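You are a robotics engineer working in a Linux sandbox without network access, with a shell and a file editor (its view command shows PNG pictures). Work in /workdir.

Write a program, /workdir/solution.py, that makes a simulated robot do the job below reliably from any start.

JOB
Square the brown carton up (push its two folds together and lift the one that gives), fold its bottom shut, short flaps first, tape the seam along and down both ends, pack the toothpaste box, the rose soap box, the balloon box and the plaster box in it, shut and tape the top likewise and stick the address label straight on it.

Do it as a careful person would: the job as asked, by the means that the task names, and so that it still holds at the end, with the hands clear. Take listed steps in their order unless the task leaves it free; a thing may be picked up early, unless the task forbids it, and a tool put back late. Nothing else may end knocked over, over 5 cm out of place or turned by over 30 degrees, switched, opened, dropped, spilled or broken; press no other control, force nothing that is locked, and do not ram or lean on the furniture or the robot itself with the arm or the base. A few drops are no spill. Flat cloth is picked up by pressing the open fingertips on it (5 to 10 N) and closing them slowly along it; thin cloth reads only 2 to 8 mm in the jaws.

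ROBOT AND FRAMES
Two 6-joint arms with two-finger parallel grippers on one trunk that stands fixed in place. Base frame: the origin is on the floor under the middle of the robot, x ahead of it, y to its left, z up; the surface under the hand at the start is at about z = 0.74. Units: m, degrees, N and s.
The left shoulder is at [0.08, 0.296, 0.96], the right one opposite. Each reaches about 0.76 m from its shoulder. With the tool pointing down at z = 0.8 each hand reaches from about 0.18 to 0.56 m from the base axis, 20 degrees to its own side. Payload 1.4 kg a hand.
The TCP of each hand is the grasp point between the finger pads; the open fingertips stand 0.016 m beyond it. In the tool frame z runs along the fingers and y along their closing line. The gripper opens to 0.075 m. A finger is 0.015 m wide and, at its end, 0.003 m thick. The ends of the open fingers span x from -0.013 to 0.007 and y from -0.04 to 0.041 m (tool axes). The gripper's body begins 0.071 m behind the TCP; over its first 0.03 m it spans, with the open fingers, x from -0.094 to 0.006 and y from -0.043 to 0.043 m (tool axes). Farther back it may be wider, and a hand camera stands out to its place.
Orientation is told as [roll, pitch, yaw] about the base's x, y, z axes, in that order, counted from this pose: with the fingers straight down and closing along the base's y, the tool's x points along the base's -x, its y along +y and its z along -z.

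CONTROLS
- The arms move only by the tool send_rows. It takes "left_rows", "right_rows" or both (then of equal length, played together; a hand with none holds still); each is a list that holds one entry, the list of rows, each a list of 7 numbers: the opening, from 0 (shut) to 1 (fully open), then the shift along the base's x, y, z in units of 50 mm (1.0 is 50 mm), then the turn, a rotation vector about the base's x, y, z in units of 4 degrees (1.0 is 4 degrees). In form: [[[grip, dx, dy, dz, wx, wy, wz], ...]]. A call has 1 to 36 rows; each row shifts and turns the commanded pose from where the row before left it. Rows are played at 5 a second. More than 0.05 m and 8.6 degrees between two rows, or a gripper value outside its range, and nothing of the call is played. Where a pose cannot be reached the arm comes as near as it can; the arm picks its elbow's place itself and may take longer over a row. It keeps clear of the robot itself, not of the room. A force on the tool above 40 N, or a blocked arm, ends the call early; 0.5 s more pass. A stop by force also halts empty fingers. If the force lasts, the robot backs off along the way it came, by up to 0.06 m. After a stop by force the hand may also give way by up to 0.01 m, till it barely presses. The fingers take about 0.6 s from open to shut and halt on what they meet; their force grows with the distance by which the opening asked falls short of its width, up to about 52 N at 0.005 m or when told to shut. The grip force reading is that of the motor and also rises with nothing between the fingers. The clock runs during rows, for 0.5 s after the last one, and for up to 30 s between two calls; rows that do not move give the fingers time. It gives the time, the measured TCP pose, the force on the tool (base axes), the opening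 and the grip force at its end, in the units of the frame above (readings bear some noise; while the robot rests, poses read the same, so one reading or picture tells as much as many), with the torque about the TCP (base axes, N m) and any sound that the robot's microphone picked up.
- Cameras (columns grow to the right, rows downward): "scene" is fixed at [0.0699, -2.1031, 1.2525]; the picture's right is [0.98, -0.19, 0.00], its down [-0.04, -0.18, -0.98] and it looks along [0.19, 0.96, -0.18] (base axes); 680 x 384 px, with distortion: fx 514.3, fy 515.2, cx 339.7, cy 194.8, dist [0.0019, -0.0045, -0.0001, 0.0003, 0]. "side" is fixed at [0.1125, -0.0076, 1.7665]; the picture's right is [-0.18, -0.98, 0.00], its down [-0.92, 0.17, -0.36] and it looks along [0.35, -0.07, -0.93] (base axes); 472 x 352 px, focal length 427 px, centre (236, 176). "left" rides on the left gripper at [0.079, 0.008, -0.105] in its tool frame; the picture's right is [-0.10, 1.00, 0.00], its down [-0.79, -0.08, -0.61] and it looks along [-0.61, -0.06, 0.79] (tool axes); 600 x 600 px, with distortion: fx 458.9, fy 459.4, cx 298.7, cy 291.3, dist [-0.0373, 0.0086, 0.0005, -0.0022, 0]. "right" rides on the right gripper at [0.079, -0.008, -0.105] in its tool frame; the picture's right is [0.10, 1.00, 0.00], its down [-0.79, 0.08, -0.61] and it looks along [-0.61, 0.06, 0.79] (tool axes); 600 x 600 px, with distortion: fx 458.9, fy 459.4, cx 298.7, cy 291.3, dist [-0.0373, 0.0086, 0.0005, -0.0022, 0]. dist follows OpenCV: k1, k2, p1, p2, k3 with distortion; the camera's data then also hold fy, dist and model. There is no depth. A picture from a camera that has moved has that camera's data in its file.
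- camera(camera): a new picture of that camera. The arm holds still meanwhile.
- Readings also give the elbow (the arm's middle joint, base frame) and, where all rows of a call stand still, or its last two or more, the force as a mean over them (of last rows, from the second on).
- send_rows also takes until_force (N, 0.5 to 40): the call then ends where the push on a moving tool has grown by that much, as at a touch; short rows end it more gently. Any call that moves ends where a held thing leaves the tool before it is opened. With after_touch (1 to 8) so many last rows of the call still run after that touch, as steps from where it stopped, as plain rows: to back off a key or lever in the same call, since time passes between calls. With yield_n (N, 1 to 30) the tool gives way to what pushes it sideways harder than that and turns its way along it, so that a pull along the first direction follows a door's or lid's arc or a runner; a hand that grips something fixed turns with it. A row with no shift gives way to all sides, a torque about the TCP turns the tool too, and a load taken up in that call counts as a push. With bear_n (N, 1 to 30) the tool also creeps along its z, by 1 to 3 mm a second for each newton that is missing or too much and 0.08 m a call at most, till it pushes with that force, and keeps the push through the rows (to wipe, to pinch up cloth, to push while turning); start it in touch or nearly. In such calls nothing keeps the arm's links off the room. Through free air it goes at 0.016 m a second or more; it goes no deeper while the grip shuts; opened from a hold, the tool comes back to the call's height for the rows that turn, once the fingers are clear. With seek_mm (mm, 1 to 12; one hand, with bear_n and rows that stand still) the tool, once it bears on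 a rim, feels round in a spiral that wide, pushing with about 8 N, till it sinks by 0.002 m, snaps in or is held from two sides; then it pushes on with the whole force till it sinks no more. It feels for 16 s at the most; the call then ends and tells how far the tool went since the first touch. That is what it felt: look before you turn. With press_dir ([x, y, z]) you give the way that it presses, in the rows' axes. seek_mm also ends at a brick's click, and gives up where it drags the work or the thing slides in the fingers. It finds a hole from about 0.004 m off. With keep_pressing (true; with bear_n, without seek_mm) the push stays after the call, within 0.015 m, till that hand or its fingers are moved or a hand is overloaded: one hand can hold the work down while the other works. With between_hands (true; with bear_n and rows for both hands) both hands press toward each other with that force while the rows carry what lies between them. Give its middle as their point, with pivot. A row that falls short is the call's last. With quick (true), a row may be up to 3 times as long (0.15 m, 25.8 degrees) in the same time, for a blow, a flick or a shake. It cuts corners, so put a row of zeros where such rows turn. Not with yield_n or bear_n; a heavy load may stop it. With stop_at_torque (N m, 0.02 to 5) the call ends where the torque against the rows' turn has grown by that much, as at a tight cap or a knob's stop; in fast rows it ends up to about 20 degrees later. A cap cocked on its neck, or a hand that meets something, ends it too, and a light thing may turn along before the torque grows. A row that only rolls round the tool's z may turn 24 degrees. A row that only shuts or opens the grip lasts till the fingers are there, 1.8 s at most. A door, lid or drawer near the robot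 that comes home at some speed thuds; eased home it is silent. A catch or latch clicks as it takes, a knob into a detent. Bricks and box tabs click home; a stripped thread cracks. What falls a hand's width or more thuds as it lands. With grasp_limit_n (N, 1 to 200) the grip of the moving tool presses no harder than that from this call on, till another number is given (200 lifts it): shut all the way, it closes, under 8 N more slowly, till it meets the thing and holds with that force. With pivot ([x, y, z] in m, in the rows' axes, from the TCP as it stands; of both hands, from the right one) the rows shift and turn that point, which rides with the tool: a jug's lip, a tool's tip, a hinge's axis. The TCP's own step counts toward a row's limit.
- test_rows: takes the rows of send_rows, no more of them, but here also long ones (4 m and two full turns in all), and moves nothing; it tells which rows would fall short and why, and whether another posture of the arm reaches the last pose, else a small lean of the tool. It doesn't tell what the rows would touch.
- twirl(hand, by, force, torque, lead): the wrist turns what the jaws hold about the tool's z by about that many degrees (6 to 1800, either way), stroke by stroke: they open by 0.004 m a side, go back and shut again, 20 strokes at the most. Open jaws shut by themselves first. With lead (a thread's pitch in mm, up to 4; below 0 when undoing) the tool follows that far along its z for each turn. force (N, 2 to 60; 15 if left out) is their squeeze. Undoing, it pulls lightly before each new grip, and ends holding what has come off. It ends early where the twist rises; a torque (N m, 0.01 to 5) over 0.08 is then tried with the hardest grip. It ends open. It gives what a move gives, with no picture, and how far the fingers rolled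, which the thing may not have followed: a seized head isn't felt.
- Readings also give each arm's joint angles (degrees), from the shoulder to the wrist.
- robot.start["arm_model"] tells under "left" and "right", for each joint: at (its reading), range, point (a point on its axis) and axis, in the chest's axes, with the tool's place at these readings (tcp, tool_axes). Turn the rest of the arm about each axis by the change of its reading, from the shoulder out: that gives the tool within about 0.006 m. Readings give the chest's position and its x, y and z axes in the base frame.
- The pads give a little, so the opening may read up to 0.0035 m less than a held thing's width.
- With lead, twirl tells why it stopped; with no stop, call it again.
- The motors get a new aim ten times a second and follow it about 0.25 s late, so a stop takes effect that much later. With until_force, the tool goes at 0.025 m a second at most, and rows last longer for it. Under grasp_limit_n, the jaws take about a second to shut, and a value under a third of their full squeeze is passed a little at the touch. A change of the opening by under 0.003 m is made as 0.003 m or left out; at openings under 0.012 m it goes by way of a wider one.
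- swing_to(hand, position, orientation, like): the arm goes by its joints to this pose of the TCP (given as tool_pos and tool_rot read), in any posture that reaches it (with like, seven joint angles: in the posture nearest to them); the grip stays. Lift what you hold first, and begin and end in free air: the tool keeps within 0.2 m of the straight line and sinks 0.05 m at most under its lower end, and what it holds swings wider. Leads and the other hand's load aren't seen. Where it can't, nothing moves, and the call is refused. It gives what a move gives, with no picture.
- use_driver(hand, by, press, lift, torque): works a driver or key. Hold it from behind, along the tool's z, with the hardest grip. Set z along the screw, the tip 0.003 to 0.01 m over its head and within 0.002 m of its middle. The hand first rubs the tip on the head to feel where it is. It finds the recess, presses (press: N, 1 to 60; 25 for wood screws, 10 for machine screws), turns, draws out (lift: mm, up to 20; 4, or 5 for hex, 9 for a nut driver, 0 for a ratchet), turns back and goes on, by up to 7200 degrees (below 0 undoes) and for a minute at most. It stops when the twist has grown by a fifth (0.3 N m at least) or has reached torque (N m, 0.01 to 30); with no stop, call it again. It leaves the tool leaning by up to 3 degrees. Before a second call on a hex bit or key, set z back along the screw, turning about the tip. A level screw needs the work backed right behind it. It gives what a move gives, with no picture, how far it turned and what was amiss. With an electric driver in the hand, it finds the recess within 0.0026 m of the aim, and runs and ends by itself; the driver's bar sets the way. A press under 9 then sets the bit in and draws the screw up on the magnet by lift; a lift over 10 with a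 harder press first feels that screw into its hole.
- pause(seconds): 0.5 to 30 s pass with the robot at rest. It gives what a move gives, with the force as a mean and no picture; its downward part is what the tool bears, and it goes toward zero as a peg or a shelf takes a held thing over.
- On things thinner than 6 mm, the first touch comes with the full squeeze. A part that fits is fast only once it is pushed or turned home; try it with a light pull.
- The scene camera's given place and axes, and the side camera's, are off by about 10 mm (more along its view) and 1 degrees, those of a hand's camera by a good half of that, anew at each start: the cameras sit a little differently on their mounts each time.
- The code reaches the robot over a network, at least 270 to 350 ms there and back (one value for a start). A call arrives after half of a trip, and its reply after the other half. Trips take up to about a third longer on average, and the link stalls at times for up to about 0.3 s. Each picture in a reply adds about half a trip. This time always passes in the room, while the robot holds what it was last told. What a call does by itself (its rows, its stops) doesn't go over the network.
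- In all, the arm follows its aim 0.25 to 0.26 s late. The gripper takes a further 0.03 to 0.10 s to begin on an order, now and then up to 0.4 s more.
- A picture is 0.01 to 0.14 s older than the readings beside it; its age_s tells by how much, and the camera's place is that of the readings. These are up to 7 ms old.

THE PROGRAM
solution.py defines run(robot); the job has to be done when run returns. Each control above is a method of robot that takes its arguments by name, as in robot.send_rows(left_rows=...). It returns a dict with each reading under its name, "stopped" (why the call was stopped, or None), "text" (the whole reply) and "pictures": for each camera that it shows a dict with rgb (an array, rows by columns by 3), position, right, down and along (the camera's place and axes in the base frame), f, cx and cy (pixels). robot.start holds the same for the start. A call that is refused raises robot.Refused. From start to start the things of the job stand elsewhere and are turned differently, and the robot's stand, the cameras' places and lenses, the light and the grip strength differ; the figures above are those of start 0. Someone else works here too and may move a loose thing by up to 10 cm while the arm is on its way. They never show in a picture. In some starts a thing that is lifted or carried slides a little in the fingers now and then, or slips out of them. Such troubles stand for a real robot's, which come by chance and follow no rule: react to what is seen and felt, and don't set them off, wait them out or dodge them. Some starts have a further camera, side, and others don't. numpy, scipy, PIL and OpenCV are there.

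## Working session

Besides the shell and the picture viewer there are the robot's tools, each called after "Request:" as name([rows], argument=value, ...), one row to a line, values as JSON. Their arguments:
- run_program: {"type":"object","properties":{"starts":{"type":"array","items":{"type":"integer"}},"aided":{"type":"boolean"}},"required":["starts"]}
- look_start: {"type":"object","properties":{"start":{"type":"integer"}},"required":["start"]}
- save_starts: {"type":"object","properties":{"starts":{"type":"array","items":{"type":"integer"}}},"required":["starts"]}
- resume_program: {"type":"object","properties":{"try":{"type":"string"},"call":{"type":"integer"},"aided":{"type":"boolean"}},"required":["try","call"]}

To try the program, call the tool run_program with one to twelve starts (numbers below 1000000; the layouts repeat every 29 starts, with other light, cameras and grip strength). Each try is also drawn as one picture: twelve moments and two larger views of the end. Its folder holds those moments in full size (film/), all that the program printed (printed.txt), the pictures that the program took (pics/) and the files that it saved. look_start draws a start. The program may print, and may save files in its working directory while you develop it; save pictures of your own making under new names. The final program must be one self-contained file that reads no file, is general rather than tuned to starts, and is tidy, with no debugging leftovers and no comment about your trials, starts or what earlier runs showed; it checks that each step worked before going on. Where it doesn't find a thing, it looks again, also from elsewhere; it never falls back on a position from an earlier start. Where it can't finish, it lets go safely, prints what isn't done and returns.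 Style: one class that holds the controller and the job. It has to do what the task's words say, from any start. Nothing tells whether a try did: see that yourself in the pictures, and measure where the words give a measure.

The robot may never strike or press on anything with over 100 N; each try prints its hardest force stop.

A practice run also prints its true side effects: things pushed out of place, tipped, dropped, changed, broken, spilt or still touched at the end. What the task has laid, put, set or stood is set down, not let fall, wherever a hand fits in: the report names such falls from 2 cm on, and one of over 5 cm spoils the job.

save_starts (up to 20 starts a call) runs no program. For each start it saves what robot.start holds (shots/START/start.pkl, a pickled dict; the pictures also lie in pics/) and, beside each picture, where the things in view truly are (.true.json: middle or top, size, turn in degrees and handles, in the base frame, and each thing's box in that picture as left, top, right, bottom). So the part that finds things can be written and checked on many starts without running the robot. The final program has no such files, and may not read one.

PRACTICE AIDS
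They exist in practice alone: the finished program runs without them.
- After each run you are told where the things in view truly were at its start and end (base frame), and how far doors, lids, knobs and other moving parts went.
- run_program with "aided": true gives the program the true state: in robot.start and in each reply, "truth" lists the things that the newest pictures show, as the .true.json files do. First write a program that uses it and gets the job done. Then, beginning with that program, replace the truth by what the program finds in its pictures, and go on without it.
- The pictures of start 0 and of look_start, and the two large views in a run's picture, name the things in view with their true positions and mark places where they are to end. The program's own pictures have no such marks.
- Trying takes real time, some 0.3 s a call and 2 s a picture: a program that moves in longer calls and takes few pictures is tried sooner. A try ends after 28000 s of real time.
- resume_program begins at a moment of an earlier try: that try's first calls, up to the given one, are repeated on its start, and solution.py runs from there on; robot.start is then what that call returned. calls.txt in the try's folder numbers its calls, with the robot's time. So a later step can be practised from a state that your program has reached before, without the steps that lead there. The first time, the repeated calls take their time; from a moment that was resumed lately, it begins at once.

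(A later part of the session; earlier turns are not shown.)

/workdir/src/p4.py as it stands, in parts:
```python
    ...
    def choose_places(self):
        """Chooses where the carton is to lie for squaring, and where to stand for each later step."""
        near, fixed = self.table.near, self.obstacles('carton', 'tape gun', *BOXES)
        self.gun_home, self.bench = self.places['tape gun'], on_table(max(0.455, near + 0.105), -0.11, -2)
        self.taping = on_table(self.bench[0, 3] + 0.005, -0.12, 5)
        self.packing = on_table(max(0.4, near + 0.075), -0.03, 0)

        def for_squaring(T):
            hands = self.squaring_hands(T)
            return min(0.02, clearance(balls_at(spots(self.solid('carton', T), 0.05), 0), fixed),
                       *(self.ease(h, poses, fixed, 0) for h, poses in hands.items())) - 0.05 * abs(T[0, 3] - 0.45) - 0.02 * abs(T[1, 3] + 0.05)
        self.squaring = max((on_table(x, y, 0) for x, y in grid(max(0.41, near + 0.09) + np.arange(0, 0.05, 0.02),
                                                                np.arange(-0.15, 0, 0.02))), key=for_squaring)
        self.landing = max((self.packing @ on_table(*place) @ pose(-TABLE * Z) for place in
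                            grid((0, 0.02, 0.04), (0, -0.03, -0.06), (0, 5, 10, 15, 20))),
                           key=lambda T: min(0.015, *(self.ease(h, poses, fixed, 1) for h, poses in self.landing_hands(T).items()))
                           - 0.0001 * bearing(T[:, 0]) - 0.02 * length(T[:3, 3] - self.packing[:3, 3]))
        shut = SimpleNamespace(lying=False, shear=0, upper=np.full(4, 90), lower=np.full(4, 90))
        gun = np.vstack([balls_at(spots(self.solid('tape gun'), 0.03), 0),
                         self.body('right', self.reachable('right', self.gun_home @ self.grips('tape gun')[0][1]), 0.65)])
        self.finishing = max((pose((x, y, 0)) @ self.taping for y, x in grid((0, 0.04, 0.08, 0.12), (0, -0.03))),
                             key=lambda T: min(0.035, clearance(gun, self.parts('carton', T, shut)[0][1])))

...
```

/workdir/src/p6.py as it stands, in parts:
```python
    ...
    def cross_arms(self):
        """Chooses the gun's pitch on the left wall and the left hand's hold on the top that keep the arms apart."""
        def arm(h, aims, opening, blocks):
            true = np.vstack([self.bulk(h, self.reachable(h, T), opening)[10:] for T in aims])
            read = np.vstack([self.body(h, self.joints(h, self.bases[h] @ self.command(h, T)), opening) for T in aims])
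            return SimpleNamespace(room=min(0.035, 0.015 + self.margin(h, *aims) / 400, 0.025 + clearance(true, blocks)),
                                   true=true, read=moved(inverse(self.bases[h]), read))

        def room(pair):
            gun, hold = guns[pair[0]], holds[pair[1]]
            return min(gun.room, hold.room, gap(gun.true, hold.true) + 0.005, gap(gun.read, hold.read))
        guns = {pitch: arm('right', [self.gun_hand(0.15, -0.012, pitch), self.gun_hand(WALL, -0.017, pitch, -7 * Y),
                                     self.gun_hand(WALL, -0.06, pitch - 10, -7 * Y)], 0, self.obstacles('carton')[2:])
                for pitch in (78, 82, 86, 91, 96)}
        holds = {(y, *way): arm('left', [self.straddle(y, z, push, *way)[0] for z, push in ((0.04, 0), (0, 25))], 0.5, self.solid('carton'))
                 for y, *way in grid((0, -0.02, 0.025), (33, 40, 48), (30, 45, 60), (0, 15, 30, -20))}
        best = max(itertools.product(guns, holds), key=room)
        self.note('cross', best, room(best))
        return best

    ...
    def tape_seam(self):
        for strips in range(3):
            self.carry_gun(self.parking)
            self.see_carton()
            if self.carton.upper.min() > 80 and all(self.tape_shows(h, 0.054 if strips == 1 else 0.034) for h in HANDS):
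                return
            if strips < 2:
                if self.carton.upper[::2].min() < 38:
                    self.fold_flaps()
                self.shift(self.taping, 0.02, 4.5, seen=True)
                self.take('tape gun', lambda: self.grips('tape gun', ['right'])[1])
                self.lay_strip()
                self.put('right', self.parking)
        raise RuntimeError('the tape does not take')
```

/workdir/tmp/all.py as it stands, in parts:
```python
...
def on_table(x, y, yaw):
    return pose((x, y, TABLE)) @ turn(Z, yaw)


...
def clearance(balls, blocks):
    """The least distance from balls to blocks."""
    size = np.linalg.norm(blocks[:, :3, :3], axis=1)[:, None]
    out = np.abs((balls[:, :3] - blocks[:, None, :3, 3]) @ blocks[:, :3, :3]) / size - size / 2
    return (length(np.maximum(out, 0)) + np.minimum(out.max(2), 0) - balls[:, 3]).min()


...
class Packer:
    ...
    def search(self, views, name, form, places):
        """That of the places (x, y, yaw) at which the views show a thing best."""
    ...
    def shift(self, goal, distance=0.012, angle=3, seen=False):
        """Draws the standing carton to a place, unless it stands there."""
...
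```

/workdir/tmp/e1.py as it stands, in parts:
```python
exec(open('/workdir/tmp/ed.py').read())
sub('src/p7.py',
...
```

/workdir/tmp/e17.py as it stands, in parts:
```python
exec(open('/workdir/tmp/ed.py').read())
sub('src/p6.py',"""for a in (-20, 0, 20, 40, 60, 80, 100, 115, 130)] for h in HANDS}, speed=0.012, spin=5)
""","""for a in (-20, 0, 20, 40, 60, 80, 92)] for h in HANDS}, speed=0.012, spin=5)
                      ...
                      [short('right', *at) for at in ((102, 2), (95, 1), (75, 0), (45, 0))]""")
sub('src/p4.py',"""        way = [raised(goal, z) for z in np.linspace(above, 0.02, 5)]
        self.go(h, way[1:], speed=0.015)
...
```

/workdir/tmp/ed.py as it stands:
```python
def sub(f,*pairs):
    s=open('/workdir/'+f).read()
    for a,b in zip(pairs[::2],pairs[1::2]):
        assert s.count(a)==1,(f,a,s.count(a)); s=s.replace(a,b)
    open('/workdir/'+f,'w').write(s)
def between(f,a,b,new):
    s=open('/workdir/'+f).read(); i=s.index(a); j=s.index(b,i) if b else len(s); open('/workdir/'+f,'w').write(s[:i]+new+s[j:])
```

```bash
cd /workdir && python3 - <<'EOF'
exec(open('tmp/ed.py').read())
sub('src/p6.py','''        def arm(h, aims, opening, blocks):
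            true =''','''        def arm(h, aims, opening, blocks):
            margin = self.margin(h, *aims)
            true =''',
'''room=min(0.035, 0.015 + self.margin(h, *aims) / 400, 0.025 + clearance(true, blocks)),''',
'''room=min(margin / 600 if h == 'right' else 0.015 + margin / 400, 0.025 + clearance(true, blocks)),''',
'for pitch in (78, 82, 86, 91, 96)}','for pitch in (70, 74, 78, 82, 86, 91)}',
'''keep the arms apart."""''','''keep the arms apart.

        The right arm must stay well bent, or its elbow would sink onto the plinth.
        """''',
'self.shift(self.taping, 0.02, 4.5, seen=True)','self.shift(self.taping, angle=4.5, seen=True)')
sub('src/p4.py','self.taping = on_table(self.bench[0, 3] + 0.005, -0.12, 5)','self.taping = on_table(self.bench[0, 3] + 0.005, -0.123, 5)')
EOF
cat src/p3.py
```

```text
    # ---------------------------------------------------------------- the things

    @property
    def carton(self):
        return self.forms['carton']

    def carton_frame(self, T=None, form=None):
        """The frame in the middle of the carton's walls."""
        T, form = self.places['carton'] if T is None else T, form or self.carton
        if form.lying:
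            return T @ pose((0.0035 + 0.085 * cos(form.shear)) * Z) @ turn(Y, -90)
        return T @ pose((0.0525 if form.lower.any() else 0.136) * Z)

    def parts(self, name, T=None, form=None, whole=False):
        """The (colour, blocks) of a thing that stands on the table at T; parts of no useful colour only for the whole."""
        T, form = self.places[name] if T is None else T, self.forms[name] if form is None else form
        if name == 'carton':
            parts = [('brown', carton_blocks(self.carton_frame(T, form), form.shear, form.upper, form.lower))]
        elif name == 'label':
            parts = [('white', [block(T, LABEL, FEEDER_TOP * Z)]), ('black', [block(T, (0.118, 0.12, 0.074), (0.0265, 0, 0.037))])]
        elif name == 'tape gun':
            T = T @ turn(X, form, 0.029 * Z) @ turn(Y, form / 40, ROLL)
            parts = [('orange', disc(T, 0.0533, 0.051, ROLL)), ('blue', [block(T, (0.128, 0.019, 0.03), HANDLE)]),
                     (None if form else 'blue', disc(T, 0.0367, 0.002, ROLL + 0.0245 * Z)),
                     (None, [block(T @ pose((0.112, -0.024, 0.029)) @ turn(Z, -38), (0.1, 0.036, 0.056))])]
        else:
            parts = [(BOXES[name][0], [block(T, form, form[2] / 2 * Z)])]
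        return [(colour, np.array(blocks)) for colour, blocks in parts if colour or whole]

    def solid(self, name, T=None, form=None):
        return np.concatenate([blocks for _, blocks in self.parts(name, T, form, True)])

    def obstacles(self, *skipped):
        return np.concatenate([self.furniture] + [self.solid(name) for name in self.places if name not in skipped])

    # ---------------------------------------------------------------- seeing

    def snap(self, h):
        """A new picture from a hand's camera."""
        view = develop(self.robot.camera(camera=h)['pictures'][h], self.casts[h])
        read = pose(self.reading[h + '_tool_pos'],
                    Rotation.from_euler('xyz', self.reading[h + '_tool_rot'], degrees=True).as_matrix() * (-1, 1, -1))
        if h not in self.lens:
            self.lens[h] = SimpleNamespace(mount=inverse(read) @ view.camera, f=view.f, centre=view.centre, dist=view.dist)
        view.hand, view.tool = h, self.tool(h)
        view.angles = self.joints(h, view.tool) - self.offsets[h]
        view.camera = view.tool @ self.lens[h].mount @ self.mounts[h]
        balls = np.vstack([self.body(k, self.joints(k, self.tool(k)))[:-5 if k == h else None] for k in HANDS])
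        arms = covered(view, np.array([block(pose(ball[:3], view.tool[:3, :3]), 3 * [2 * ball[3] + 0.008]) for ball in balls]))
        view.masks.update(robot=view.masks['dark'] & arms, black=view.masks['dark'] & ~arms)
        return view

    def search(self, views, name, form, places):
        """That of the places (x, y, yaw) at which the views show a thing best."""
        x, y, c, s, scores = places[:, :1], places[:, 1:2], cos(places[:, 2:]), sin(places[:, 2:]), []
        for colour, blocks in self.parts(name, pose(TABLE * Z), form):
            a, b, z = self.random.permutation(spots(blocks, 0.04, 0.8))[:60 if name == 'carton' else 24].T
            chunks = np.array_split(np.stack([x + c * a - s * b, y + s * a + c * b, z + 0 * x], -1), len(places) // 9000 + 1)
            scores.append(sum(np.concatenate([evidence(view, colour, chunk).mean(1) for chunk in chunks]) for view in views))
        return places[np.argmax(np.min(scores, 0) + 0.3 * np.sum(scores, 0))]

    def guess(self, views, name, near=None, form=None):
        """The rough place of a thing: anywhere on the table, or near a place."""
        if near is None:
            table, yaws = self.table, {'carton': range(-60, 61, 15), 'label': range(-45, 46, 15), 'tape gun': range(0, 360, 20)}
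            places = grid(np.arange(table.near, table.far, 0.02), np.arange(table.right, table.left, 0.02),
                          yaws.get(name, range(-90, 90, 30)))
        else:
            shifts = np.arange(-0.12, 0.121, 0.015)
            places = (*near[:2, 3], bearing(near[:, 0])) + grid(shifts, shifts, range(-30, 31, 10))
        shifts = np.arange(-0.016, 0.017, 0.004)
        places = self.search(views, name, form, places) + grid(shifts, shifts, range(-18, 19, 3))
        return on_table(*self.search(views, name, form, places))

    def calibrate(self, views, names, radii):
        """Fits the offsets of the joints, the mounts of arms and cameras and the places of things to the views."""
        def unpack(x):
            arms, things = list(zip(HANDS, x[:34].reshape(2, 17))), zip(names, x[34:].reshape(-1, 3))
            return ({h: a[:6] for h, a in arms}, {h: pose(a[6:9], spun(a[9:12])) for h, a in arms},
                    {h: pose(a[12:15]) @ turn(X, a[15], SHOULDERS[h]) @ turn(Y, a[16], SHOULDERS[h]) for h, a in arms},
                    {name: self.places[name] @ pose((*t[:2], 0)) @ turn(Z, t[2]) for name, t in things})

        def model(x):
            offsets, mounts, bases, places = unpack(x)
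            return ([bases[v.hand] @ self.nominal(v.hand, v.angles + offsets[v.hand])[0] @ self.lens[v.hand].mount @ mounts[v.hand]
                     for v in views], [(colour, places[name] @ blocks) for name in names for colour, blocks in shapes[name]])
        shapes = {name: self.parts(name, np.eye(4)) for name in names}
        x, doubt, agreeing = fit(views, model, 2 * ARM_ERRORS + len(names) * [0.05, 0.05, 15], radii, self.errors)
        for view, camera in zip(views, model(x)[0]):
            view.camera = camera
        self.errors, (self.offsets, self.mounts, self.bases, places) = x[:34], unpack(x)
        self.places.update(places)
        return doubt, agreeing

    def likeness(self, views, name, T=None, form=None):
        """How well a thing explains the views: the share of the spots in and around its outline that are as they should be."""
        shape, colours = self.solid(name, T, form), [colour for colour, _ in self.parts(name, T, form)]
        others, right, wrong = swollen(self.obstacles(name)[2:], 0.01), 0, 0
        table = self.table
        top = np.array([block(on_table(table.near + 0.35, (table.left + table.right) / 2, 0), (0.7, table.left - table.right, 0.001))])
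        for view in views:
            meets = lambda blocks, rays=RAYS: hidden(rays, inverse(view.camera) @ blocks)
            rays = RAYS[meets(swollen(shape, 0.04))]
            if len(rays):
                shows = lambda colour: sample(view.masks[colour], project(view, rays)[None])[0] > 0.5
                own, inside = np.any([shows(colour) for colour in colours], 0), meets(shape, rays)
                outside = meets(top, rays) & ~meets(np.concatenate([swollen(shape, 0.002), others]), rays)
                right += (own & inside).sum()
                wrong += (shows('green') & inside).sum() + (own & ~shows('white') & outside).sum()
        return (right + 3) / (right + wrong + 3)

    def refine(self, views, name, T, form):
        """Fits a thing near T to the views. Returns the worth of the fit (zero unless it is sure), its place and its form."""
        def unpack(x):
            shaped = changed(form, shear=form.shear + x[3], upper=form.upper + x[4:]) if len(x) > 3 else form
            return T @ pose((*x[:2], 0)) @ turn(Z, x[2]), shaped
        cameras, spread = np.array([view.camera for view in views]), [0.02, 0.02, 10]
        if name == 'carton' and form.shear < 80:
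            spread += [8] + 4 * [0.1 if form.upper.min() > 80 else 8]
        x, doubt, agreeing = fit(views, lambda x: (cameras, self.parts(name, *unpack(x))), spread, (24, 16, 10, 6, 4, 3))
        share = self.likeness(views, name, *unpack(x))
        self.note(name, unpack(x)[0], doubt, agreeing, share)
        sure = agreeing >= 15 and doubt[:2].max() < 0.002 and doubt[2] < 2.5 and share > (0.94 if name == 'carton' else 0.7)
        return agreeing * share ** 2 * sure, *unpack(x)

    def note(self, *a):
        pass

    def in_sight(self, h, q, points, others):
        """The share of the points that a hand's camera shows at joint angles q, past the balls of the arms."""
        lens = self.lens[h]
        camera = self.chain(h, q)[0] @ lens.mount
        balls = moved(inverse(camera), np.vstack([self.bulk(h, q, 1 if not self.held[h] else None), others]))
        balls = balls[balls[:, 2] > 0.03]
        rays = apply(inverse(camera), points)
        along = np.clip(rays @ balls[:, :3].T / length(rays)[:, None] ** 2, 0, 1)
        free = (length(along[..., None] * rays[:, None] - balls[:, :3]) > 1.1 * balls[:, 3]).all(1)
        return (free & (np.abs(project(lens, rays) - lens.centre) < 0.95 * lens.centre).all(1)).mean()

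    def look(self, h, points, earlier=(), slope=(35, 85), toward=(0, 360)):
        """Takes a hand to where it sees the points, from another side than the earlier views, and takes a picture."""
        middle, size = points.mean(0), length(points - points.mean(0)).max()
        points, now, others = self.random.permutation(points)[:40], self.joints(h, self.aim[h]), self.bulk(self.other(h))
        room, ranked = self.roominess(h, self.obstacles(), 1), []
        for _ in range(4000):
            around, down, roll, nod, far = self.random.uniform(*zip(toward, slope, (0, 360), (0, 22), (0.17 + size, 0.3 + 1.4 * size)))
            sight = cos(down) * level(around) - sin(down) * Z
            T = aimed(middle - far * sight, sight, x=level(roll)) @ turn(X, -nod) @ inverse(self.lens[h].mount)
            if self.margin(h, T) > 6 and room(q := self.joints(h, T)).min() > 0.03:
                alike = max([0] + [sight @ unit(middle - view.camera[:3, 3]) - 0.6 for view in earlier])
                ranked.append((self.in_sight(h, q, points, others) - alike - 0.5 * far - 0.001 * length(q - now), T))
                if len(ranked) == 60:
                    break
        if ranked:
            self.travel(h, max(ranked, key=lambda entry: entry[0])[1], None if self.held[h] else 1)
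        return self.snap(h)

    def find(self, name, *hands, least=1):
        """Looks for a thing, first where it was, then from other sides and all over the table."""
        views, last, lost = [], self.places.get(name), name in self.fallen
        least = max(least, 2 * lost)
        for attempt in range(8):
            h, unsure = hands[attempt % len(hands)], lost or attempt >= least
            if last is not None and attempt < least + 2:
                points = spots(swollen(self.solid(name), 0.07 * lost), 0.04, 1 + 0.5 * (attempt >= least))
                h = max(hands, key=lambda k: HANDS[k] * last[1, 3]) if abs(last[1, 3]) > 0.25 else h
            else:
                x, y = self.random.uniform((0.35, 0.1), (0.55, 0.45)) * (1, HANDS[h])
                points = spots([block(on_table(x, y, 0), (0.3, 0.3, 0.01))], 0.06)
            views.append(self.look(h, points, views))
            anywhere = lost or last is None or attempt >= least + 2
            if len(views) >= least and self.spot(views[-3:], name, anywhere, self.other_forms(name) * unsure):
                self.fallen.discard(name)
                return self.places[name]
        raise RuntimeError(f'the {name} is not to be seen')

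    def spot(self, views, name, anywhere=False, other_forms=()):
        """Whether the views show a thing surely, near its last place or anywhere; notes where and in what form."""
        if name in BOXES and 'tape gun' in self.places:
            views = [without(view, self.solid('tape gun')) for view in views]
            for masks in (view.masks for view in views if self.carton.shear > 80):
                masks['green'] |= masks['brown'] & ~masks['yellow'] & ~masks['dark']
        found = []
        for form in (self.forms[name], *other_forms):
            found.append((0,) if anywhere else self.refine(views, name, self.places[name], form))
            if not found[-1][0] or name in BOXES:
                T = self.guess(views, name, None if anywhere else self.places[name], form)
                turns = (0, 45, 90, 135) if name in BOXES else (0, 12, -12) if name == 'label' else (0,)
                found += [self.refine(views, name, T @ turn(Z, a), form) for a in turns]
            if name == 'carton' and found[-1][0]:
                break
        worth, *best = max(found, key=lambda entry: entry[0])
        if not worth:
            return False
        if name == 'carton' and best[1].upper.max() > 25:
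            rivals = [self.refine(views, name, best[0], changed(best[1], upper=np.array(upper, float))) for upper in FOLDS]
            _, *best = max([(1.12 * worth, *best), *rivals], key=lambda entry: entry[0])
        T, self.forms[name] = best
        self.places[name] = T @ turn(Z, 180 * (name in BOXES and T[:, 0] @ self.places.get(name, T)[:, 0] < 0))
        return True

    def other_forms(self, name):
        """What else may have become of a thing."""
        form = self.forms[name]
        if name == 'carton' and not form.lower.any() and form.upper.max() < 25:
            return [changed(form, lying=lying, shear=shear, upper=np.zeros(4))
                    for lying, shear in ((True, 0), (False, 0), (True, 87.7), (True, 25), (True, 45), (True, 65))]
        if name == 'carton':
            return [changed(form, upper=np.array(upper, float)) for upper in FOLDS]
        if name not in self.fallen:
            return []
        return [size for size in itertools.permutations(form) if size[0] > size[1] and size != form] if name in BOXES else [180 - form]

    def still_there(self, views, name, distance=0.012):
        """Whether the views agree with the place where a thing was last found."""
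        share, expected, form = self.likeness(views, name), self.places[name], self.forms[name]
        agreeing, T, _ = self.refine(views, name, expected, form)
        self.note('confirm', name, share, agreeing, step(expected, T))
        return close_to(expected, T, distance, 6) if agreeing else share > (0.9 if name == 'carton' else 0.7)

    def confirm(self, name, *hands):
        """Makes sure, from where the hands stand, that a thing has not been moved since it was found."""
        if not self.still_there([self.snap(h) for h in hands], name):
            raise RuntimeError(f'the {name} has been moved')

    def gauge(self, h, view, shape):
        """Finds how a thing with these (colour, blocks) sits in a hand. Returns whether the view shows that."""
        held, tool = self.held[h], self.tool(h)
        seated = lambda x: pose(x[:3], spun(x[3:])) @ held.pose
        model = lambda x: (view.camera[None], [(colour, tool @ seated(x) @ blocks) for colour, blocks in shape])
        fits = [fit([view], model, (0.008, 0.003, 0.006, 1.5, 5, 1.5), (*wide, 20, 10, 5, 3), (0, 0, 0, 0, swing))
                for swing, *wide in ((0, 40), (0,), (-5,), (5,))]
        x, doubt, agreeing = max(fits, key=lambda result: result[2] - abs(result[0][4]))
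        self.note('gauge', x, doubt, agreeing)
        if agreeing >= 15:
            held.pose = seated(x)
        return agreeing >= 15

    def chart(self, views):
        """Finds the table's edges and what stands along its back."""
        xs, ys = np.arange(0.12, 1.0, 0.01), np.arange(-0.9, 0.9, 0.01)
        grid = np.stack(np.broadcast_arrays(xs[:, None], ys, TABLE), -1)
        seen = lambda colour: sum(sample(v.masks[colour], project(v, apply(inverse(v.camera), grid))) for v in views)
        green, white = seen('green'), seen('white')
        top = cv2.morphologyEx(np.uint8((green > 0.9) & (green > 0.5 * white)), cv2.MORPH_OPEN, np.ones((5, 5)))
        rows, columns = np.nonzero(top.sum(1) > 15)[0], np.nonzero(top.sum(0) > 12)[0]
        if not len(rows) or not len(columns):
            raise RuntimeError('the table is not to be seen')
        standing = cv2.morphologyEx(np.uint8((white > 0.9) & (green < 0.5)), cv2.MORPH_OPEN, np.ones((3, 3)))
        feet = []
        for band in np.array_split(np.arange(columns[0], columns[-1]), 13):
            behind = [x for x, row in zip(xs, standing[:, band]) if row.any() and x > xs[rows[0]] + 0.3]
            if 'label' in self.places and np.abs(ys[band] - self.places['label'][1, 3]).min() < 0.1:
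                behind = [x for x in behind if x > self.places['label'][0, 3] + 0.1]
            feet.append((min(behind + [0.95]), ys[band].mean(), 0.01 * len(band) + 0.01))
        self.table = SimpleNamespace(near=xs[rows[0]], far=min(0.8, max(x for x, _, _ in feet)), right=ys[columns[0]], left=ys[columns[-1]])
        return [block(pose((x, y, TABLE)) @ turn(Y, 15), (0.2, width, 0.29), (0.1, 0, 0.145)) for x, y, width in feet]

    def survey(self):
        """Overlooks the table, learns the errors of arms and cameras from that, and finds all things."""
        unknown = np.array(self.furniture + [block(on_table(0.5, 0, 0), (0.8, 1.8, 0.1), 0.05 * Z),
                                             block(on_table(0.6, 0, 0) @ turn(Y, 20), (0.3, 1.0, 0.3), (0.15, 0, 0.15))])
        views, hands = [], sorted(HANDS, key=lambda h: HANDS[h] * self.aim[h][1, 3])
        for q, h in itertools.product(SURVEY, hands):
            self.travel(h, self.chain(h, np.array(q, float))[0], 1, unknown)
            views.append(self.snap(h))
        self.places['carton'] = self.guess(views, 'carton')
        self.calibrate(views, ['carton'], (60, 40, 25, 15, 8))
        self.chart(views)
        self.places.update({name: self.guess(views, name) for name in ('tape gun', 'label')})
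        self.calibrate(views, list(self.places), (20, 12, 8))
        names = ['tape gun', 'label', *BOXES]
        for name in names:
            if not self.spot(views, name, anywhere=True):
                self.places.pop(name, None)
        doubt, agreeing = self.calibrate(views, list(self.places), (6, 4, 3))
        self.note('calibration', doubt, agreeing)
        if agreeing < 300:
            raise RuntimeError('the flat carton is not to be seen')
        self.furniture += self.chart(views)
        for h in HANDS:
            self.rebase(h)
        for name in names:
            if name not in self.places:
                self.find(name, *sorted(HANDS, reverse=name in ('tape gun', 'plaster box')), least=2)
        self.views = views
```

```bash
cd /workdir && cat src/p8.py; grep -n "Trying\|tape \(left\|right\)\|cross" runs/096_start62/log.txt runs/096_start70/log.txt | cut -c1-200
```

```text
    # ---------------------------------------------------------------- the label

    def label_spot(self):
        return self.carton_frame() @ pose((-0.038, 0, TOP))

    def laying(self, droop, z=0.0):
        """The frame of the fingers' nip on the label when this droops by an angle to where its free end belongs."""
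        return self.label_spot() @ pose((0, 0.104 * cos(droop) - 0.057, 0.104 * sin(droop) + z)) @ turn(Z, -90)

    def dab(self, y, z, push=0, x=0.0):
        """The right hand's aim over a point of the label's place."""
        return self.pushing('right', self.label_spot(), tip_at((x, y, z), sin(25) * Y - cos(25) * Z, x=-Y), -push * Z)

    def peel_label(self):
        """The left hand nips the end of the label that overhangs the feeder, and the right one sees that it has come off."""
        self.shift(self.finishing, 0.02, 10)
        self.find('label', 'left', 'right')
        blocks, nip = self.obstacles('label'), lambda back: self.places['label'] @ pose((-0.047 - back, 0, FEEDER_TOP))
        frames = np.array([nip(0), nip(0.04), self.laying(42), self.laying(6, 0.006)])
        H = max((turn(Y, tilt) @ turn(Z, swing) @ tip_at((0, 0, 0), X, x=side * Y)
                 for swing, tilt, side in grid((0, 15, -15, 30, -30), (30, 35, 25, 40), (1, -1))),
                key=lambda H: min(0.006, self.ease('left', frames @ H, blocks, 0.3)))
        self.bring(left=(raised(nip(0.05) @ H, 0.04), 0.35))
        self.confirm('label', 'left')
        self.move([nip(0.04) @ H, nip(0.015) @ H], speed=0.01)
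        self.move(pose(0.7 * step(self.tool('left'), nip(0.015) @ H)[0]) @ nip(0) @ H, speed=0.006)
        self.set_jaws('left', 0, grasp_limit_n=15)
        self.move(raised(nip(0) @ H, 0.06), speed=0.008)
        self.move(raised(nip(0) @ H, 0.14), speed=0.015)
        self.held['left'] = label = SimpleNamespace(name='label', pose=inverse(H) @ turn(Y, 42) @ pose(0.047 * X), grip=H, width=-1, weight=0,
                                                    balls=balls_at(spots([block(np.eye(4), LABEL)], 0.03), 0.015), origin=None)
        self.bring(left=(self.laying(42, 0.05) @ H, 0))
        points, views = spots([block(self.tool('left') @ label.pose, LABEL)], 0.015, 0.7), []
        for _ in range(3):
            views.append(self.look('right', points, views))
            if evidence(views[-1], 'white', points[None]).mean() > 0.3:
                return
        self.held['left'] = None
        raise RuntimeError('the label is not in the fingers')

    def lay_label(self):
        """The left hand lays the label beside the seam, and lets go when the right one holds its free end down."""
        if not self.held['left']:
            return
        H, along = self.held['left'].grip, self.label_spot()[:3, 1]
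        self.travel('left', self.laying(42, 0.05) @ H)
        self.travel('right', self.dab(-0.14, 0.1), 0)
        self.move([self.laying(droop) @ H for droop in (42, 30, 20, 10, 6)], speed=0.008)
        self.move(right=self.dab(-0.045, 0.03))
        self.move(right=[self.dab(-0.045, 0), self.dab(-0.045, 0, 5)], speed=0.008)
        self.set_jaws('left', 0.16)
        self.held['left'] = None
        self.move(pose(0.04 * along) @ self.laying(6, 0.005) @ H, speed=0.006)
        self.move(pose(0.07 * along) @ self.laying(6, 0.06) @ H)
        self.move(right=[self.dab(-0.045, 0), self.dab(-0.045, 0.03)], speed=0.01)

    def press_label(self):
        """The right hand dabs the label down and sees how it lies."""
        self.retire('left')
        self.travel('right', self.dab(0, 0.03), 0)
        self.move(right=[self.dab(y, z, push, x) for x, y in ((0, 0), (0.02, 0.042), (-0.02, 0.042))
                         for z, push in ((0.015, 0), (0, 0), (0, 6), (0, 0), (0.015, 0))] + [self.dab(0.042, 0.08)], speed=0.01)
        label = lambda x: np.array([block(self.label_spot() @ pose((*x[:2], 0)) @ turn(Z, 90 + x[2]), LABEL)])
        view = self.look('right', spots(label((0, 0, 0)), 0.03), slope=(60, 90))
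        x, _, agreeing = fit([view], lambda x: (view.camera[None], [('white', label(x))]), (0.02, 0.02, 10), (40, 20, 10, 5, 3))
        self.note('stuck', x, agreeing)
        if agreeing < 20 or abs(x[2]) > 10:
            raise RuntimeError('the label does not lie straight on the carton')

    # ---------------------------------------------------------------- the job

    def back_off(self, h):
        """Takes a hand a little away from whatever it touches, as far as the other arm leaves room."""
        now, others = self.tool(h), self.bulk(self.other(h))
        room = lambda T: gap(self.bulk(h, self.reachable(h, T)), others)
        ways = [raised(now @ pose(-back * Z), up) for back, up in ((0.02, 0.05), (0, 0.035), (0.03, 0), (0, 0))]
        self.go(h, [now, next(T for T in ways if room(T) >= min(0.035, room(now) - 0.001))], speed=0.015)
        self.rebase(h)

    def recover(self):
        """Backs both hands off, sets down what they still hold and looks for what has fallen."""
        self.wait(1)
        for h, held in self.held.items():
            if held and not self.holds(h):
                T = self.tool(h) @ held.pose
                self.places[held.name], self.held[h] = on_table(*T[:2, 3], bearing(T[:, 0])), None
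                self.fallen.add(held.name)
        for h in HANDS:
            if not self.held[h] and self.width(h) > 0.001:
                self.set_jaws(h, min(1.0, self.width(h) / JAW + 0.2))
            self.succeeds(f'back the {h} hand off', lambda: self.back_off(h))
        self.retire(*(h for h in HANDS if not self.held[h]))
        for h, held in self.held.items():
            if held and held.origin is not None:
                self.put(h, held.origin)
                self.retire(h)
        for name in list(self.fallen):
            self.succeeds(f'find the {name}', lambda: self.find(name, *HANDS))

    def succeeds(self, what, action):
        try:
            action()
        except (RuntimeError, self.robot.Refused) as trouble:
            print(f'Trying to {what}: {trouble}.')
            return False
        return True

    def attempt(self, what, action):
        """Whether an action succeeds in a few tries."""
        for _ in range(4):
            if self.succeeds(what, action):
                return True
            for _ in range(3):
                if self.succeeds('get the hands clear', self.recover):
                    break
        return False

    def steps(self):
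        return [('find the things', self.survey), ('make room', self.make_room),
                ('square the carton up', self.square_up), ('stand it on end', self.stand_up),
                ('fold the bottom shut', self.fold_flaps), ('tape the bottom', self.tape_seam),
                ('turn the carton over', self.turn_over),
                *((f'pack the {name}', lambda name=name: self.pack(name)) for name in BOXES),
                ('fold the top shut', self.fold_flaps), ('tape the top', self.tape_seam),
                ('peel the label off', self.peel_label), ('lay it on the carton', self.lay_label), ('press it down', self.press_label),
                ('put the tape gun back', lambda: self.carry_gun(self.gun_home)), ('take the hands away', lambda: self.retire(*HANDS))]

    def work(self):
        steps = self.steps()
        while steps and self.attempt(*steps[0]):
            steps.pop(0)
        print('Not done: ' + ', '.join(what for what, _ in steps) + '.' if steps else 'The job is done.')
runs/096_start62/log.txt:77:   #214 cross 86 [-20.  40.  45.  15.] 35
runs/096_start62/log.txt:108:   #275 tape left [105 110 111 113 115 117   6   9   9]
runs/096_start62/log.txt:109:   #277 tape left [ 84  89  92  97 101 105   2   2   2]
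runs/096_start62/log.txt:116:   #293 cross 91 [ 0. 40. 60. 15.] 35
runs/096_start62/log.txt:147:   #356 tape left [ 49  46  42  34  34  33 121 107 107]
runs/096_start62/log.txt:148:   #358 tape right [118 119 121 125 127 125  54  48  48]
runs/096_start62/log.txt:251:   #571 cross 82 [ 0. 33. 45.  0.] 30
runs/096_start62/log.txt:282:   #633 tape left [106 108 109 115 114 117 134 129  77]
runs/096_start62/log.txt:283:   #635 tape right [107 107 110 108 104  93  69  65  90]
runs/096_start70/log.txt:78:   #226 cross 82 [ 0. 40. 60. 15.] 28
runs/096_start70/log.txt:109:   #287 tape left [79 83 86 88 92 96  6  7  8]
runs/096_start70/log.txt:110:   #289 tape left [50 55 59 57 54 40  3  1  3]
runs/096_start70/log.txt:117:   #305 cross 82 [ 0. 40. 60. 15.] 29
runs/096_start70/log.txt:148:   #368 tape left [ 28  27  29  31  34  30 105 104 104]
runs/096_start70/log.txt:149:   #370 tape right [114 114 113 112 109 106  17  16  16]
runs/096_start70/log.txt:150:   #372 tape right [ 93  96  99 104 106 107 111 107 107]
runs/096_start70/log.txt:241:   #568 cross 78 [ 0. 33. 45. 15.] 30
runs/096_start70/log.txt:272:   #630 tape left [ 87  89  92  96  97  96 134 127 111]
runs/096_start70/log.txt:273:   #632 tape right [139 142 136 125 105  91 109 102  90]
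```

```bash
cd /workdir && sed -n '92,107p' runs/096_start62/log.txt | cut -c1-170; echo; sed -n '93,108p' runs/096_start70/log.txt | cut -c1-170; echo; sed -n '132,143p' runs/096_start70/log.txt | cut -c1-170
```

```text
   #246 roll [148 -17] miss [2 1 2] [-1 -2 -3] true [-14 150 -18] C[1 0]1.5
   #248 roll [142 -17] miss [-3  1 -2] [ 2  3 -4] true [-21 144 -24] C[1 0]1.5
   #250 roll [136 -17] miss [-5 -4  2] [-2  4 -3] true [-22 136 -19] C[2 0]0.8
   #252 roll [136 -36] miss [-2 -5  5] [ 1  9 -4] true [-18 137 -36] C[2 1]1.1
   #254 roll [136 -60] miss [ 0 -6  2] [ 1 11 -4] true [-20 136 -61] C[1 1]2.1
   #256 roll [160 -50] miss [ 7 -2  0] [-2 -4 -4] true [-13 160 -52] C[1 1]2.1
   #260 roll [190 100] miss [24  1 -1] [ 2  3 -4] snap true [ -2 198  95] C[-3  2]1.5
   #269 tape gun [ 324 -479] 39 err [ 1 -1]-0.6 sd 0.3 0.3 n 110 ev 0.90
   #273 carton [ 459 -107] 4 err [3 2]-0.1 sd 0.3 0.2 n 329 ev 1.00
   #273 carton [ 456 -107] 3 err [1 2]-1.2 sd 0.4 0.2 n 182 ev 0.97
   #273 carton [ 456 -107] 3 err [1 1]-1.2 sd 0.4 0.2 n 187 ev 0.98
   #273 carton [ 456 -107] 3 err [1 1]-1.2 sd 0.4 0.2 n 189 ev 0.98
   #273 carton [ 458 -107] 4 err [2 2]-0.4 sd 0.3 0.2 n 215 ev 0.98
   #273 carton [ 458 -107] 4 err [3 2]-0.1 sd 0.3 0.2 n 268 ev 0.98
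   #273 carton [ 459 -107] 4 err [3 2]-0.1 sd 0.3 0.2 n 329 ev 1.00
     form 1 [90 90 90 90] bbf:90 fbf:90 ftf:-1 lbf:90 ltf:0 rbf:90 rw:89

   #258 roll [148 -17] miss [ 4 -1  0] [ 2  4 -5] true [-17 150 -25] C[4 1]1.4
   #260 roll [142 -17] miss [-4  0  0] [ 2  4 -5] true [-25 145 -26] C[4 1]1.4
   #262 roll [136 -17] miss [-11  -8   4] [ 1 10 -4] true [-29 137 -22] C[4 1]1.4
   #264 roll [136 -36] miss [-3 -9  7] [ 1 12 -4] true [-20 136 -36] C[4 1]1.4
   #266 roll [136 -60] miss [  0 -10   3] [ 1 11 -3] true [-17 136 -63] C[4 1]1.4
   #268 roll [160 -50] miss [16 -1 -3] [ 2  3 -5] true [  2 166 -61] C[4 1]-0.2
   #272 roll [190 100] miss [26  2 -6] [ 1  4 -3] snap true [ -1 204  91] C[1 3]2.0
   #281 tape gun [ 322 -506] 38 err [ 7 -1]-0.2 sd 0.3 0.3 n 104 ev 0.90
   #285 carton [ 461 -108] 4 err [6 3]0.5 sd 0.3 0.2 n 263 ev 1.00
   #285 carton [ 460 -108] 3 err [4 2]0.0 sd 0.4 0.2 n 185 ev 0.98
   #285 carton [ 460 -109] 3 err [4 2]0.1 sd 0.4 0.2 n 181 ev 0.99
   #285 carton [ 459 -109] 3 err [4 2]0.1 sd 0.4 0.2 n 183 ev 0.99
   #285 carton [ 459 -108] 3 err [4 2]0.1 sd 0.4 0.2 n 179 ev 0.99
   #285 carton [ 461 -108] 4 err [5 2]0.5 sd 0.4 0.2 n 197 ev 0.99
   #285 carton [ 461 -108] 4 err [6 3]0.5 sd 0.3 0.2 n 264 ev 1.00
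     form 1 [90 90 90 90] bbf:90 fbf:90 ftf:-1 lbf:90 ltf:-0 rbf:90 rtf:-0 rw:89

   #337 roll [148 -17] miss [-2  1 -1] [ 2  5 -5] true [ -5 150 -18] C[5 1]1.9
   #339 roll [142 -17] miss [-2  2  1] [ 2  4 -4] true [ -6 146 -17] C[5 1]1.9
   #341 roll [136 -17] miss [-2 -5  2] [-3  0 -4] rip true [ -3 136 -14] C[6 1]0.5
   #343 roll [136 -36] miss [-1 -5  5] [ 2 12 -4] rip true [  2 135 -31] C[5 1]-0.1
   #345 roll [136 -60] miss [ 1 -6  1] [ 0 11 -4] rip true [  2 136 -59] C[6 1]0.5
   #347 roll [160 -50] miss [ 3 -2  0] [-2 -5 -4] true [  5 161 -50] C[5 1]-0.1
   #351 roll [190 100] miss [15  1 -1] [-1 -3 -5] snap true [  9 198 103] C[1 4]0.6
   #362 tape gun [ 322 -499] 40 err [7 0]-0.3 sd 0.3 0.3 n 90 ev 0.82
   #366 carton [ 465 -113] 4 err [7 2]0.1 sd 0.2 0.1 n 362 ev 1.00
   #366 carton [ 463 -112] 4 err [5 4]-0.3 sd 0.3 0.2 n 248 ev 0.83
   #366 carton [ 464 -113] 3 err [6 3]-0.6 sd 0.3 0.2 n 265 ev 0.90
   #366 carton [ 464 -113] 3 err [6 3]-0.5 sd 0.3 0.2 n 324 ev 0.96
```

```bash
cd /workdir && sed -n '72,91p' runs/096_start62/log.txt | cut -c1-170; echo; sed -n '73,92p' runs/096_start70/log.txt | cut -c1-170; echo; grep -h -A1 "gauge" runs/09[26]_start*/log.txt | grep -A1 -B1 "roll \[148" | grep -v "^--" | sed -e 's/ sd .*\] \([0-9]*\)$/ n\1/' | paste - - | grep gauge | sed -e 's/  */ /g' -e 's/ roll \[148 -17\]//' | cut -c1-150
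```

```text
   #201 confirm tape gun 0.99 24.0 [0 1] 0.2
   #208 carton [ 453 -107] 4 err ? sd 0.7 0.2 n 198 ev 1.00
   #208 gauge [-6 -2  2] [-0.2 -0.3 -0.4] sd [0.9 2.2 1.4] [1.4 0.7 1.1] 48
   #209 roll [-160  -50] miss [1 0 3] [ 0 -1 -2] true ?
   #213 astride l tip[ 452 -128  924] F[ 0  0 20] w69 r tip[ 486 -305 1069] F[ 1 -1 -4] w22 bbf:90 btf:-0 fbf:90 ftf:3 lbf:90 rbf:90
   #214 cross 86 [-20.  40.  45.  15.] 35
   #215 roll [-136  -50] miss [1 3 5] [-2 -7 -4] rip true [  12 -135  -47] C[6 0]2.0
   #217 roll [-136   -5] miss [-4  3 -4] [ 0 -8 -6] rip true [   5 -135  -11] C[6 0]2.0
   #219 roll [-112   28] miss [2 4 1] [-1  0 -4] true [   7 -104   28] C[5 0]2.0
   #221 roll [-112   28] miss [1 4 0] [ 2  0 -3] true [  11 -104   28] C[5 0]2.0
   #223 roll [-112   12] miss [-2  3 -2] [ 0 -1  5] rip true [   4 -104   12] C[5 0]2.0
   #225 roll [-70  12] miss [-2  2 -2] [ 0 -2  5] rip true [  6 -64  12] C[5 0]2.0
   #227 roll [-70  12] miss [-4 -1 -6] [ 1  0 11] true [  6 -64  12] C[5 0]2.0
   #231 roll [-35  12] miss [ 3  1 -1] [ 0 -1 10] rip, rip true [  5 -31  12] C[3 0]2.0
   #233 roll [ 0 12] miss [1 5 2] [-1 -1  7] rip, rip true [-2  3 11] C[3 0]2.0
   #235 roll [45 12] miss [2 9 1] [-1 -3  4] rip, rip true [-4 50 12] C[3 0]2.0
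   #237 roll [90 12] miss [0 7 0] [-1 -5  3] rip, rip true [-6 92 10] C[3 0]2.0
   #240 roll [150 -12] miss [-2  5 -1] [-2 -5 -4] true [-12 150 -17] C[3 1]2.0
   #243 carton [ 453 -107] 4 err [2 1]2.1 sd 0.6 0.2 n 209 ev 1.00
   #243 gauge [ 6 -1  1] [ 0.7 -2.  -0.2] sd [1.  2.7 1.1] [1.  0.7 1.3] 48

   #213 confirm tape gun 0.99 17.0 [-1 -3] 0.2
   #220 carton [ 457 -107] 3 err ? sd 0.6 0.3 n 165 ev 1.00
   #220 gauge [-7 -2 -1] [-0.2 -0.7 -1.1] sd [1.5 2.7 1.3] [1.4 0.6 0.8] 54
   #221 roll [-160  -50] miss [ 0 -1  5] [ 0  0 -2] true [   3 -155  -45] C[7 1]-0.1
   #225 astride l tip[ 457 -130  922] F[ 0  1 21] w69 r tip[ 490 -306 1069] F[-1  0 -4] w22 bbf:90 btf:-1 fbf:90 ftf:3 lbf:90 rbf:90
   #226 cross 82 [ 0. 40. 60. 15.] 28
   #227 roll [-136  -50] miss [2 0 5] [ 2 -7 -2] rip true [   6 -135  -45] C[9 1]-0.1
   #229 roll [-136   -5] miss [-2  1 -3] [ 0 -6 -6] rip true [   4 -136   -8] C[9 1]-0.1
   #231 roll [-112   28] miss [1 3 1] [-2 -1 -6] true [   8 -103   31] C[10  1]2.1
   #233 roll [-112   28] miss [1 3 1] [-1 -1 -6] true [   8 -102   31] C[10  1]2.1
   #235 roll [-112   12] miss [-3  1 -4] [-2 -1  3] rip true [   6 -105   11] C[10  1]2.1
   #237 roll [-70  12] miss [ 0  1 -4] [-1 -1  4] rip true [  9 -61  12] C[10  1]2.1
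   #239 roll [-70  12] miss [-3 -1 -8] [-1 -1 10] true [  8 -62  12] C[10  1]2.1
   #243 roll [-35  12] miss [ 4  2 -2] [ 0 -2  9] rip, rip true [  6 -27  12] C[7 1]1.1
   #245 roll [ 0 12] miss [1 3 1] [ 0 -3  6] rip, rip true [ 0  4 12] C[7 1]0.1
   #247 roll [45 12] miss [1 4 2] [-1 -2  4] rip, rip true [-3 48 11] C[7 1]1.5
   #249 roll [90 12] miss [1 6 1] [ 0 -3  3] rip, rip true [-3 94 11] C[7 1]1.5
   #252 roll [150 -12] miss [-4  2  1] [-1 -4 -3] true [-10 149 -17] C[7 2]1.5
   #255 carton [ 456 -107] 3 err [6 1]1.4 sd 0.7 0.2 n 180 ev 1.00
   #255 gauge [ 4 -2  2] [ 1.3 -2.7 -0.5] sd [1.2 2.5 0.7] [0.7 0.4 1.2] 66

 #225 gauge [ 3 -1 -1] [ 0.5 2.5 -0.2] n58	 #228 miss [-3 -1 -3] [ 1 5 -5] true [ 0 150 -21] C[7 7]0.6
 #484 gauge [4 2 1] [1.2 1.8 0.5] n69	 #487 miss [-2 -2 -1] [ 2 5 -6] true [ -3 149 -17] C[6 6]-0.0
 #266 gauge [6 1 2] [0.6 1.9 0.6] n52	 #269 miss [-4 -2 0] [ 0 4 -5] true [ 0 149 -18] C[ 0 -9]-1.6
 #225 gauge [10 0 -3] [1. 1.7 0.7] n62	 #228 miss [-2 0 1] [-1 -3 -4] true [ -6 152 -10] C[-9 2]0.0
 #483 gauge [ 3 1 -3] [1.4 2.1 0.4] n100	 #486 miss [-4 -2 1] [ 1 5 -6] true [ 0 147 -11] C[-5 3]-1.0
 #242 gauge [ 3 1 -2] [0.4 2.1 0.2] n57	 #245 miss [-3 -1 0] [ 2 5 -6] true [ 0 147 -20] C[3 6]0.6
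 #500 gauge [ 3 -1 0] [1. 1.5 0.2] n50	 #503 miss [-3 0 -1] [-3 -4 -4] true [ -1 147 -15] C[1 2]-1.1
 #224 gauge [7 0 0] [1. 0.9 0.2] n75	 #227 miss [-4 -2 -2] [ 1 4 -5] true [ -9 150 -17] C[ 4 -4]-0.3
 #487 gauge [ 4 0 -2] [0.1 3.5 0.2] n45	 #490 miss [-4 0 -1] [ 1 5 -5] true [ 3 152 -19] C[ 3 -5]-1.8
 #264 gauge [3 4 8] [ 3.2 -0.7 1.5] n135	 #267 miss [-1 -4 -1] [ 2 4 -5] true [-11 145 -2] C[-12 -3]-0.7
 #226 gauge [ 4 2 -3] [ 1.4 -0. 0.6] n61	 #229 miss [-1 0 1] [ 2 6 -5] true [ -5 149 -12] C[-2 -1]-0.1
 #495 gauge [3 2 2] [1.4 2. 0.9] n117	 #498 miss [-3 -1 -2] [ 2 4 -5] true [ 0 149 -17] C[-2 0]-2.0
 #237 gauge [4 1 0] [1.2 1.7 0.4] n71	 #240 miss [-2 -3 1] [ 2 6 -5] true [ -6 145 -14] C[-13 -6]-0.7
 #501 gauge [1 0 1] [-0. 1.7 0.3] n45	 #504 miss [-2 -1 -3] [ 2 3 -4] true [ 4 146 -19] C[-8 -1]-1.5
 #243 gauge [ 6 -1 1] [ 0.7 -2. -0.2] n48	 #246 miss [2 1 2] [-1 -2 -3] true [-14 150 -18] C[1 0]1.5
 #322 gauge [ 7 0 -3] [ 0.8 2.2 -0.7] n53	 #325 miss [-2 2 1] [ 2 4 -5] true [ -2 150 -17] C[1 0]-0.3
 #600 gauge [ 7 1 -3] [1.1 2.1 0.2] n47	 #603 miss [-3 0 -1] [-2 -5 -3] true [ 3 150 -17] C[3 0]-2.2
 #226 gauge [ 7 1 -1] [ 0.1 -0.1 0.4] n62	 #229 miss [-3 -1 -3] [-2 -4 -3] true [ -6 146 -17] C[ 5 -4]-0.2
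 #486 gauge [ 7 1 -5] [0.5 2.5 0.2] n37	 #489 miss [-1 -1 1] [-2 -4 -4] true [ 2 152 -20] C[6 1]-0.5
 #229 gauge [ 7 -1 0] [ 0.7 1.7 -0.4] n72	 #232 miss [-3 1 1] [ 2 6 -5] true [ -1 152 -16] C[-1 4]0.2
 #488 gauge [ 6 0 -3] [0.3 3.8 0.3] n43	 #491 miss [-3 2 -1] [ 2 6 -6] true [ 4 151 -20] C[-3 2]-1.1
 #265 gauge [ 8 1 -2] [1. 1. 0.2] n73	 #268 miss [-3 0 0] [ 2 7 -5] true [ -7 151 -15] C[-1 0]0.3
 #544 gauge [3 1 1] [0.4 0.2 0.6] n54	 #547 miss [-1 0 0] [-1 -4 -3] true [ -6 151 -12] C[3 3]0.3
 #255 gauge [ 4 -2 2] [ 1.3 -2.7 -0.5] n66	 #258 miss [ 4 -1 0] [ 2 4 -5] true [-17 150 -25] C[4 1]1.4
 #334 gauge [ 6 -1 0] [ 0.6 1.8 -0.1] n51	 #337 miss [-2 1 -1] [ 2 5 -5] true [ -5 150 -18] C[5 1]1.9
 #597 gauge [ 2 -1 0] [ 2.2 -0.6 0.3] n129	 #600 miss [-2 -1 -1] [ 0 2 -5] true [ -9 152 -21] C[6 2]-2.1
 #243 gauge [0 1 2] [3. 2.1 0.8] n95	 #246 miss [-2 -1 -3] [ 1 3 -6] true [ -7 146 -22] C[3 4]0.8
 #513 gauge [1 0 4] [0.6 2.6 0.6] n43	 #516 miss [-3 1 -2] [ 2 4 -6] true [ 0 147 -18] C[4 3]-0.3
 #233 gauge [9 2 0] [-0.4 2.3 1.3] n47	 #236 miss [-2 1 -2] [ 2 5 -5] true [ 2 152 -18] C[ 2 -4]-0.3
 #507 gauge [ 5 0 -5] [0.7 1.9 0.3] n42	 #510 miss [-1 -3 -2] [ 0 2 -4] true [ 4 146 -21] C[ 4 -2]-0.7
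 #283 gauge [4 3 0] [0.5 0.4 1. ] n52	 #286 miss [-2 -1 -3] [ 1 4 -5] true [ -9 144 -17] C[ 0 -2]0.8
 #244 gauge [7 0 0] [0.4 3.9 0.1] n55	 #247 miss [-3 -1 2] [ 1 4 -6] true [ 1 153 -19] C[-8 -1]-0.3
 #509 gauge [ 7 2 -6] [0.2 2.9 0.4] n48	 #512 miss [ 2 -1 3] [-1 -5 -2] true [ 9 146 -15] C[-6 -3]-1.3
 #258 gauge [ 6 2 -6] [0. 1.1 0.4] n32	 #261 miss [-1 -2 -1] [ 0 3 -4] true [ -4 150 -23] C[2 1]0.5
 #519 gauge [ 7 1 -2] [-0.1 3. 0.6] n41	 #522 miss [-2 1 -1] [-2 -4 -2] true [ 6 154 -15] C[2 3]-1.1
```

```bash
cd /workdir && for f in runs/09[26]_start*/log.txt; do grep -h "roll \[136\|roll \[-136" $f | python3 -c "
import sys,re
o=[]
for l in sys.stdin:
    m=re.search(r'roll \[\s*(-?\d+)\s+(-?\d+)\].*true (.*?) ?(C|$)',l); t=re.findall(r'-?\d+',m.group(3))
    o.append(('R' if m.group(1)[0]=='-' else 'L')+m.group(2)[1:]+':'+str(l.count('rip'))+('s' if 'snap' in l else '')+('(%s,%s)'%(t[0],t[2]) if t and m.group(2) in ('-17','-50') else ''))
print('$f'[14:16],' '.join(o))"; done; grep -n "heard" src/dev.py
```

```text
21 R50:1(4,-47) R6:1 L17:1(-2,-16) L36:1 L60:1 R50:1(6,-48) R6:1 L17:1(-3,-11) L36:1 L60:2s
22 R50:1(9,-44) R6:1 L17:1(-1,-16) L36:1 L60:1
23 R50:1(6,-47) R6:1 L17:1(-10,-13) L36:1 L60:1 R50:1(1,-50) R6:1 L17:1(0,-12) L36:1 L60:2s
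24 R50:1(7,-49) R6:1 L17:1(1,-16) L36:1 L60:1 R50:1(-3,-48) R6:1 L17:1(0,-14) L36:1 L60:2s
25 R50:1(7,-46) R6:1 L17:1(-8,-14) L36:1 L60:1 R50:1(3,-46) R6:1 L17:1(6,-17) L36:1 L60:2s
27 R50:1(8,-47) R6:1 L17:0(-32,10) L23:0 L36:1 L60:1
28 R50:1(3,-44) R6:2 L17:1(-4,-13) L36:1 L60:1 R50:1(-4,-48) R6:1 L17:1(1,-16) L36:1 L60:1
40 R50:1(3,-43) R6:2 L17:1(-3,-16) L36:1 L60:1 R50:1(-5,-46) R6:1 L17:1(4,-15) L36:1 L60:2s
62 R50:1(12,-47) R5:1 L17:0(-22,-19) L36:0 L60:0 R50:1(1,-49) R5:1 L17:1(-4,-19) L36:1 L60:1 R50:1(-3,-50) R5:1 L17:1(3,-17) L36:1 L60:2s
63 R50:1(9,-49) R5:1 L17:1(-5,-13) L36:1 L60:1 R50:1(1,-49) R5:1 L17:1(-2,-20) L36:1 L60:2s
64 R50:1(-3,-47) R5:1 L17:1(0,-16) L36:1 L60:1 R50:1(-4,-48) R5:1 L17:1(3,-16) L36:1 L60:2s
66 R50:1(9,-46) R5:1 L17:1(-6,-13) L36:1 L60:1 R50:1(-4,-48) R5:1 L17:1(-6,-10) L36:1 L60:2s
70 R50:1(6,-45) R5:1 L17:0(-29,-22) L36:0 L60:0 R50:1(8,-47) R5:1 L17:1(-3,-14) L36:1 L60:1 R50:1(-2,-44) R5:1 L17:0(-11,-19) L36:1 L60:1
71 R50:1(4,-44) R5:1 L17:1(-3,-19) L36:1 L60:1 R50:1(0,-47) R5:1 L17:1(3,-14) L36:1 L60:2s
72 R50:1(-6,-49) R5:1 L17:1(0,-10) L36:1 L60:1 R50:1(3,-46) R5:1 L17:1(-5,-17) L36:1 L60:2s
77 R50:1(9,-46) R5:1 L17:1(-8,-12) L36:1 L60:1
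78 R50:1(3,-45) R5:1 L17:1(2,-18) L36:1 L60:1 R50:1(-3,-47) R5:1 L17:1(-1,-18) L36:1
84 R50:1(5,-45) R5:1 L17:1(-7,-19) L36:1 L60:1 R50:1(-4,-45) R5:1 L17:1(2,-12) L36:1 L60:2s
23:                    if l and not re.match(r"(heard|stops so|clock|left_|right_|chest|left joints|right joints|stopped)",l): print(f"   >> #{s.n}",l[:160])
68:        elif name=='roll': print('  ',n,'roll',mm(a[0][:2]),'miss',mm(a[1]),np.round(s.force('right')).astype(int),*re.findall('heard: (.*)',s.reading['text']),'true',s.true_roller())
```

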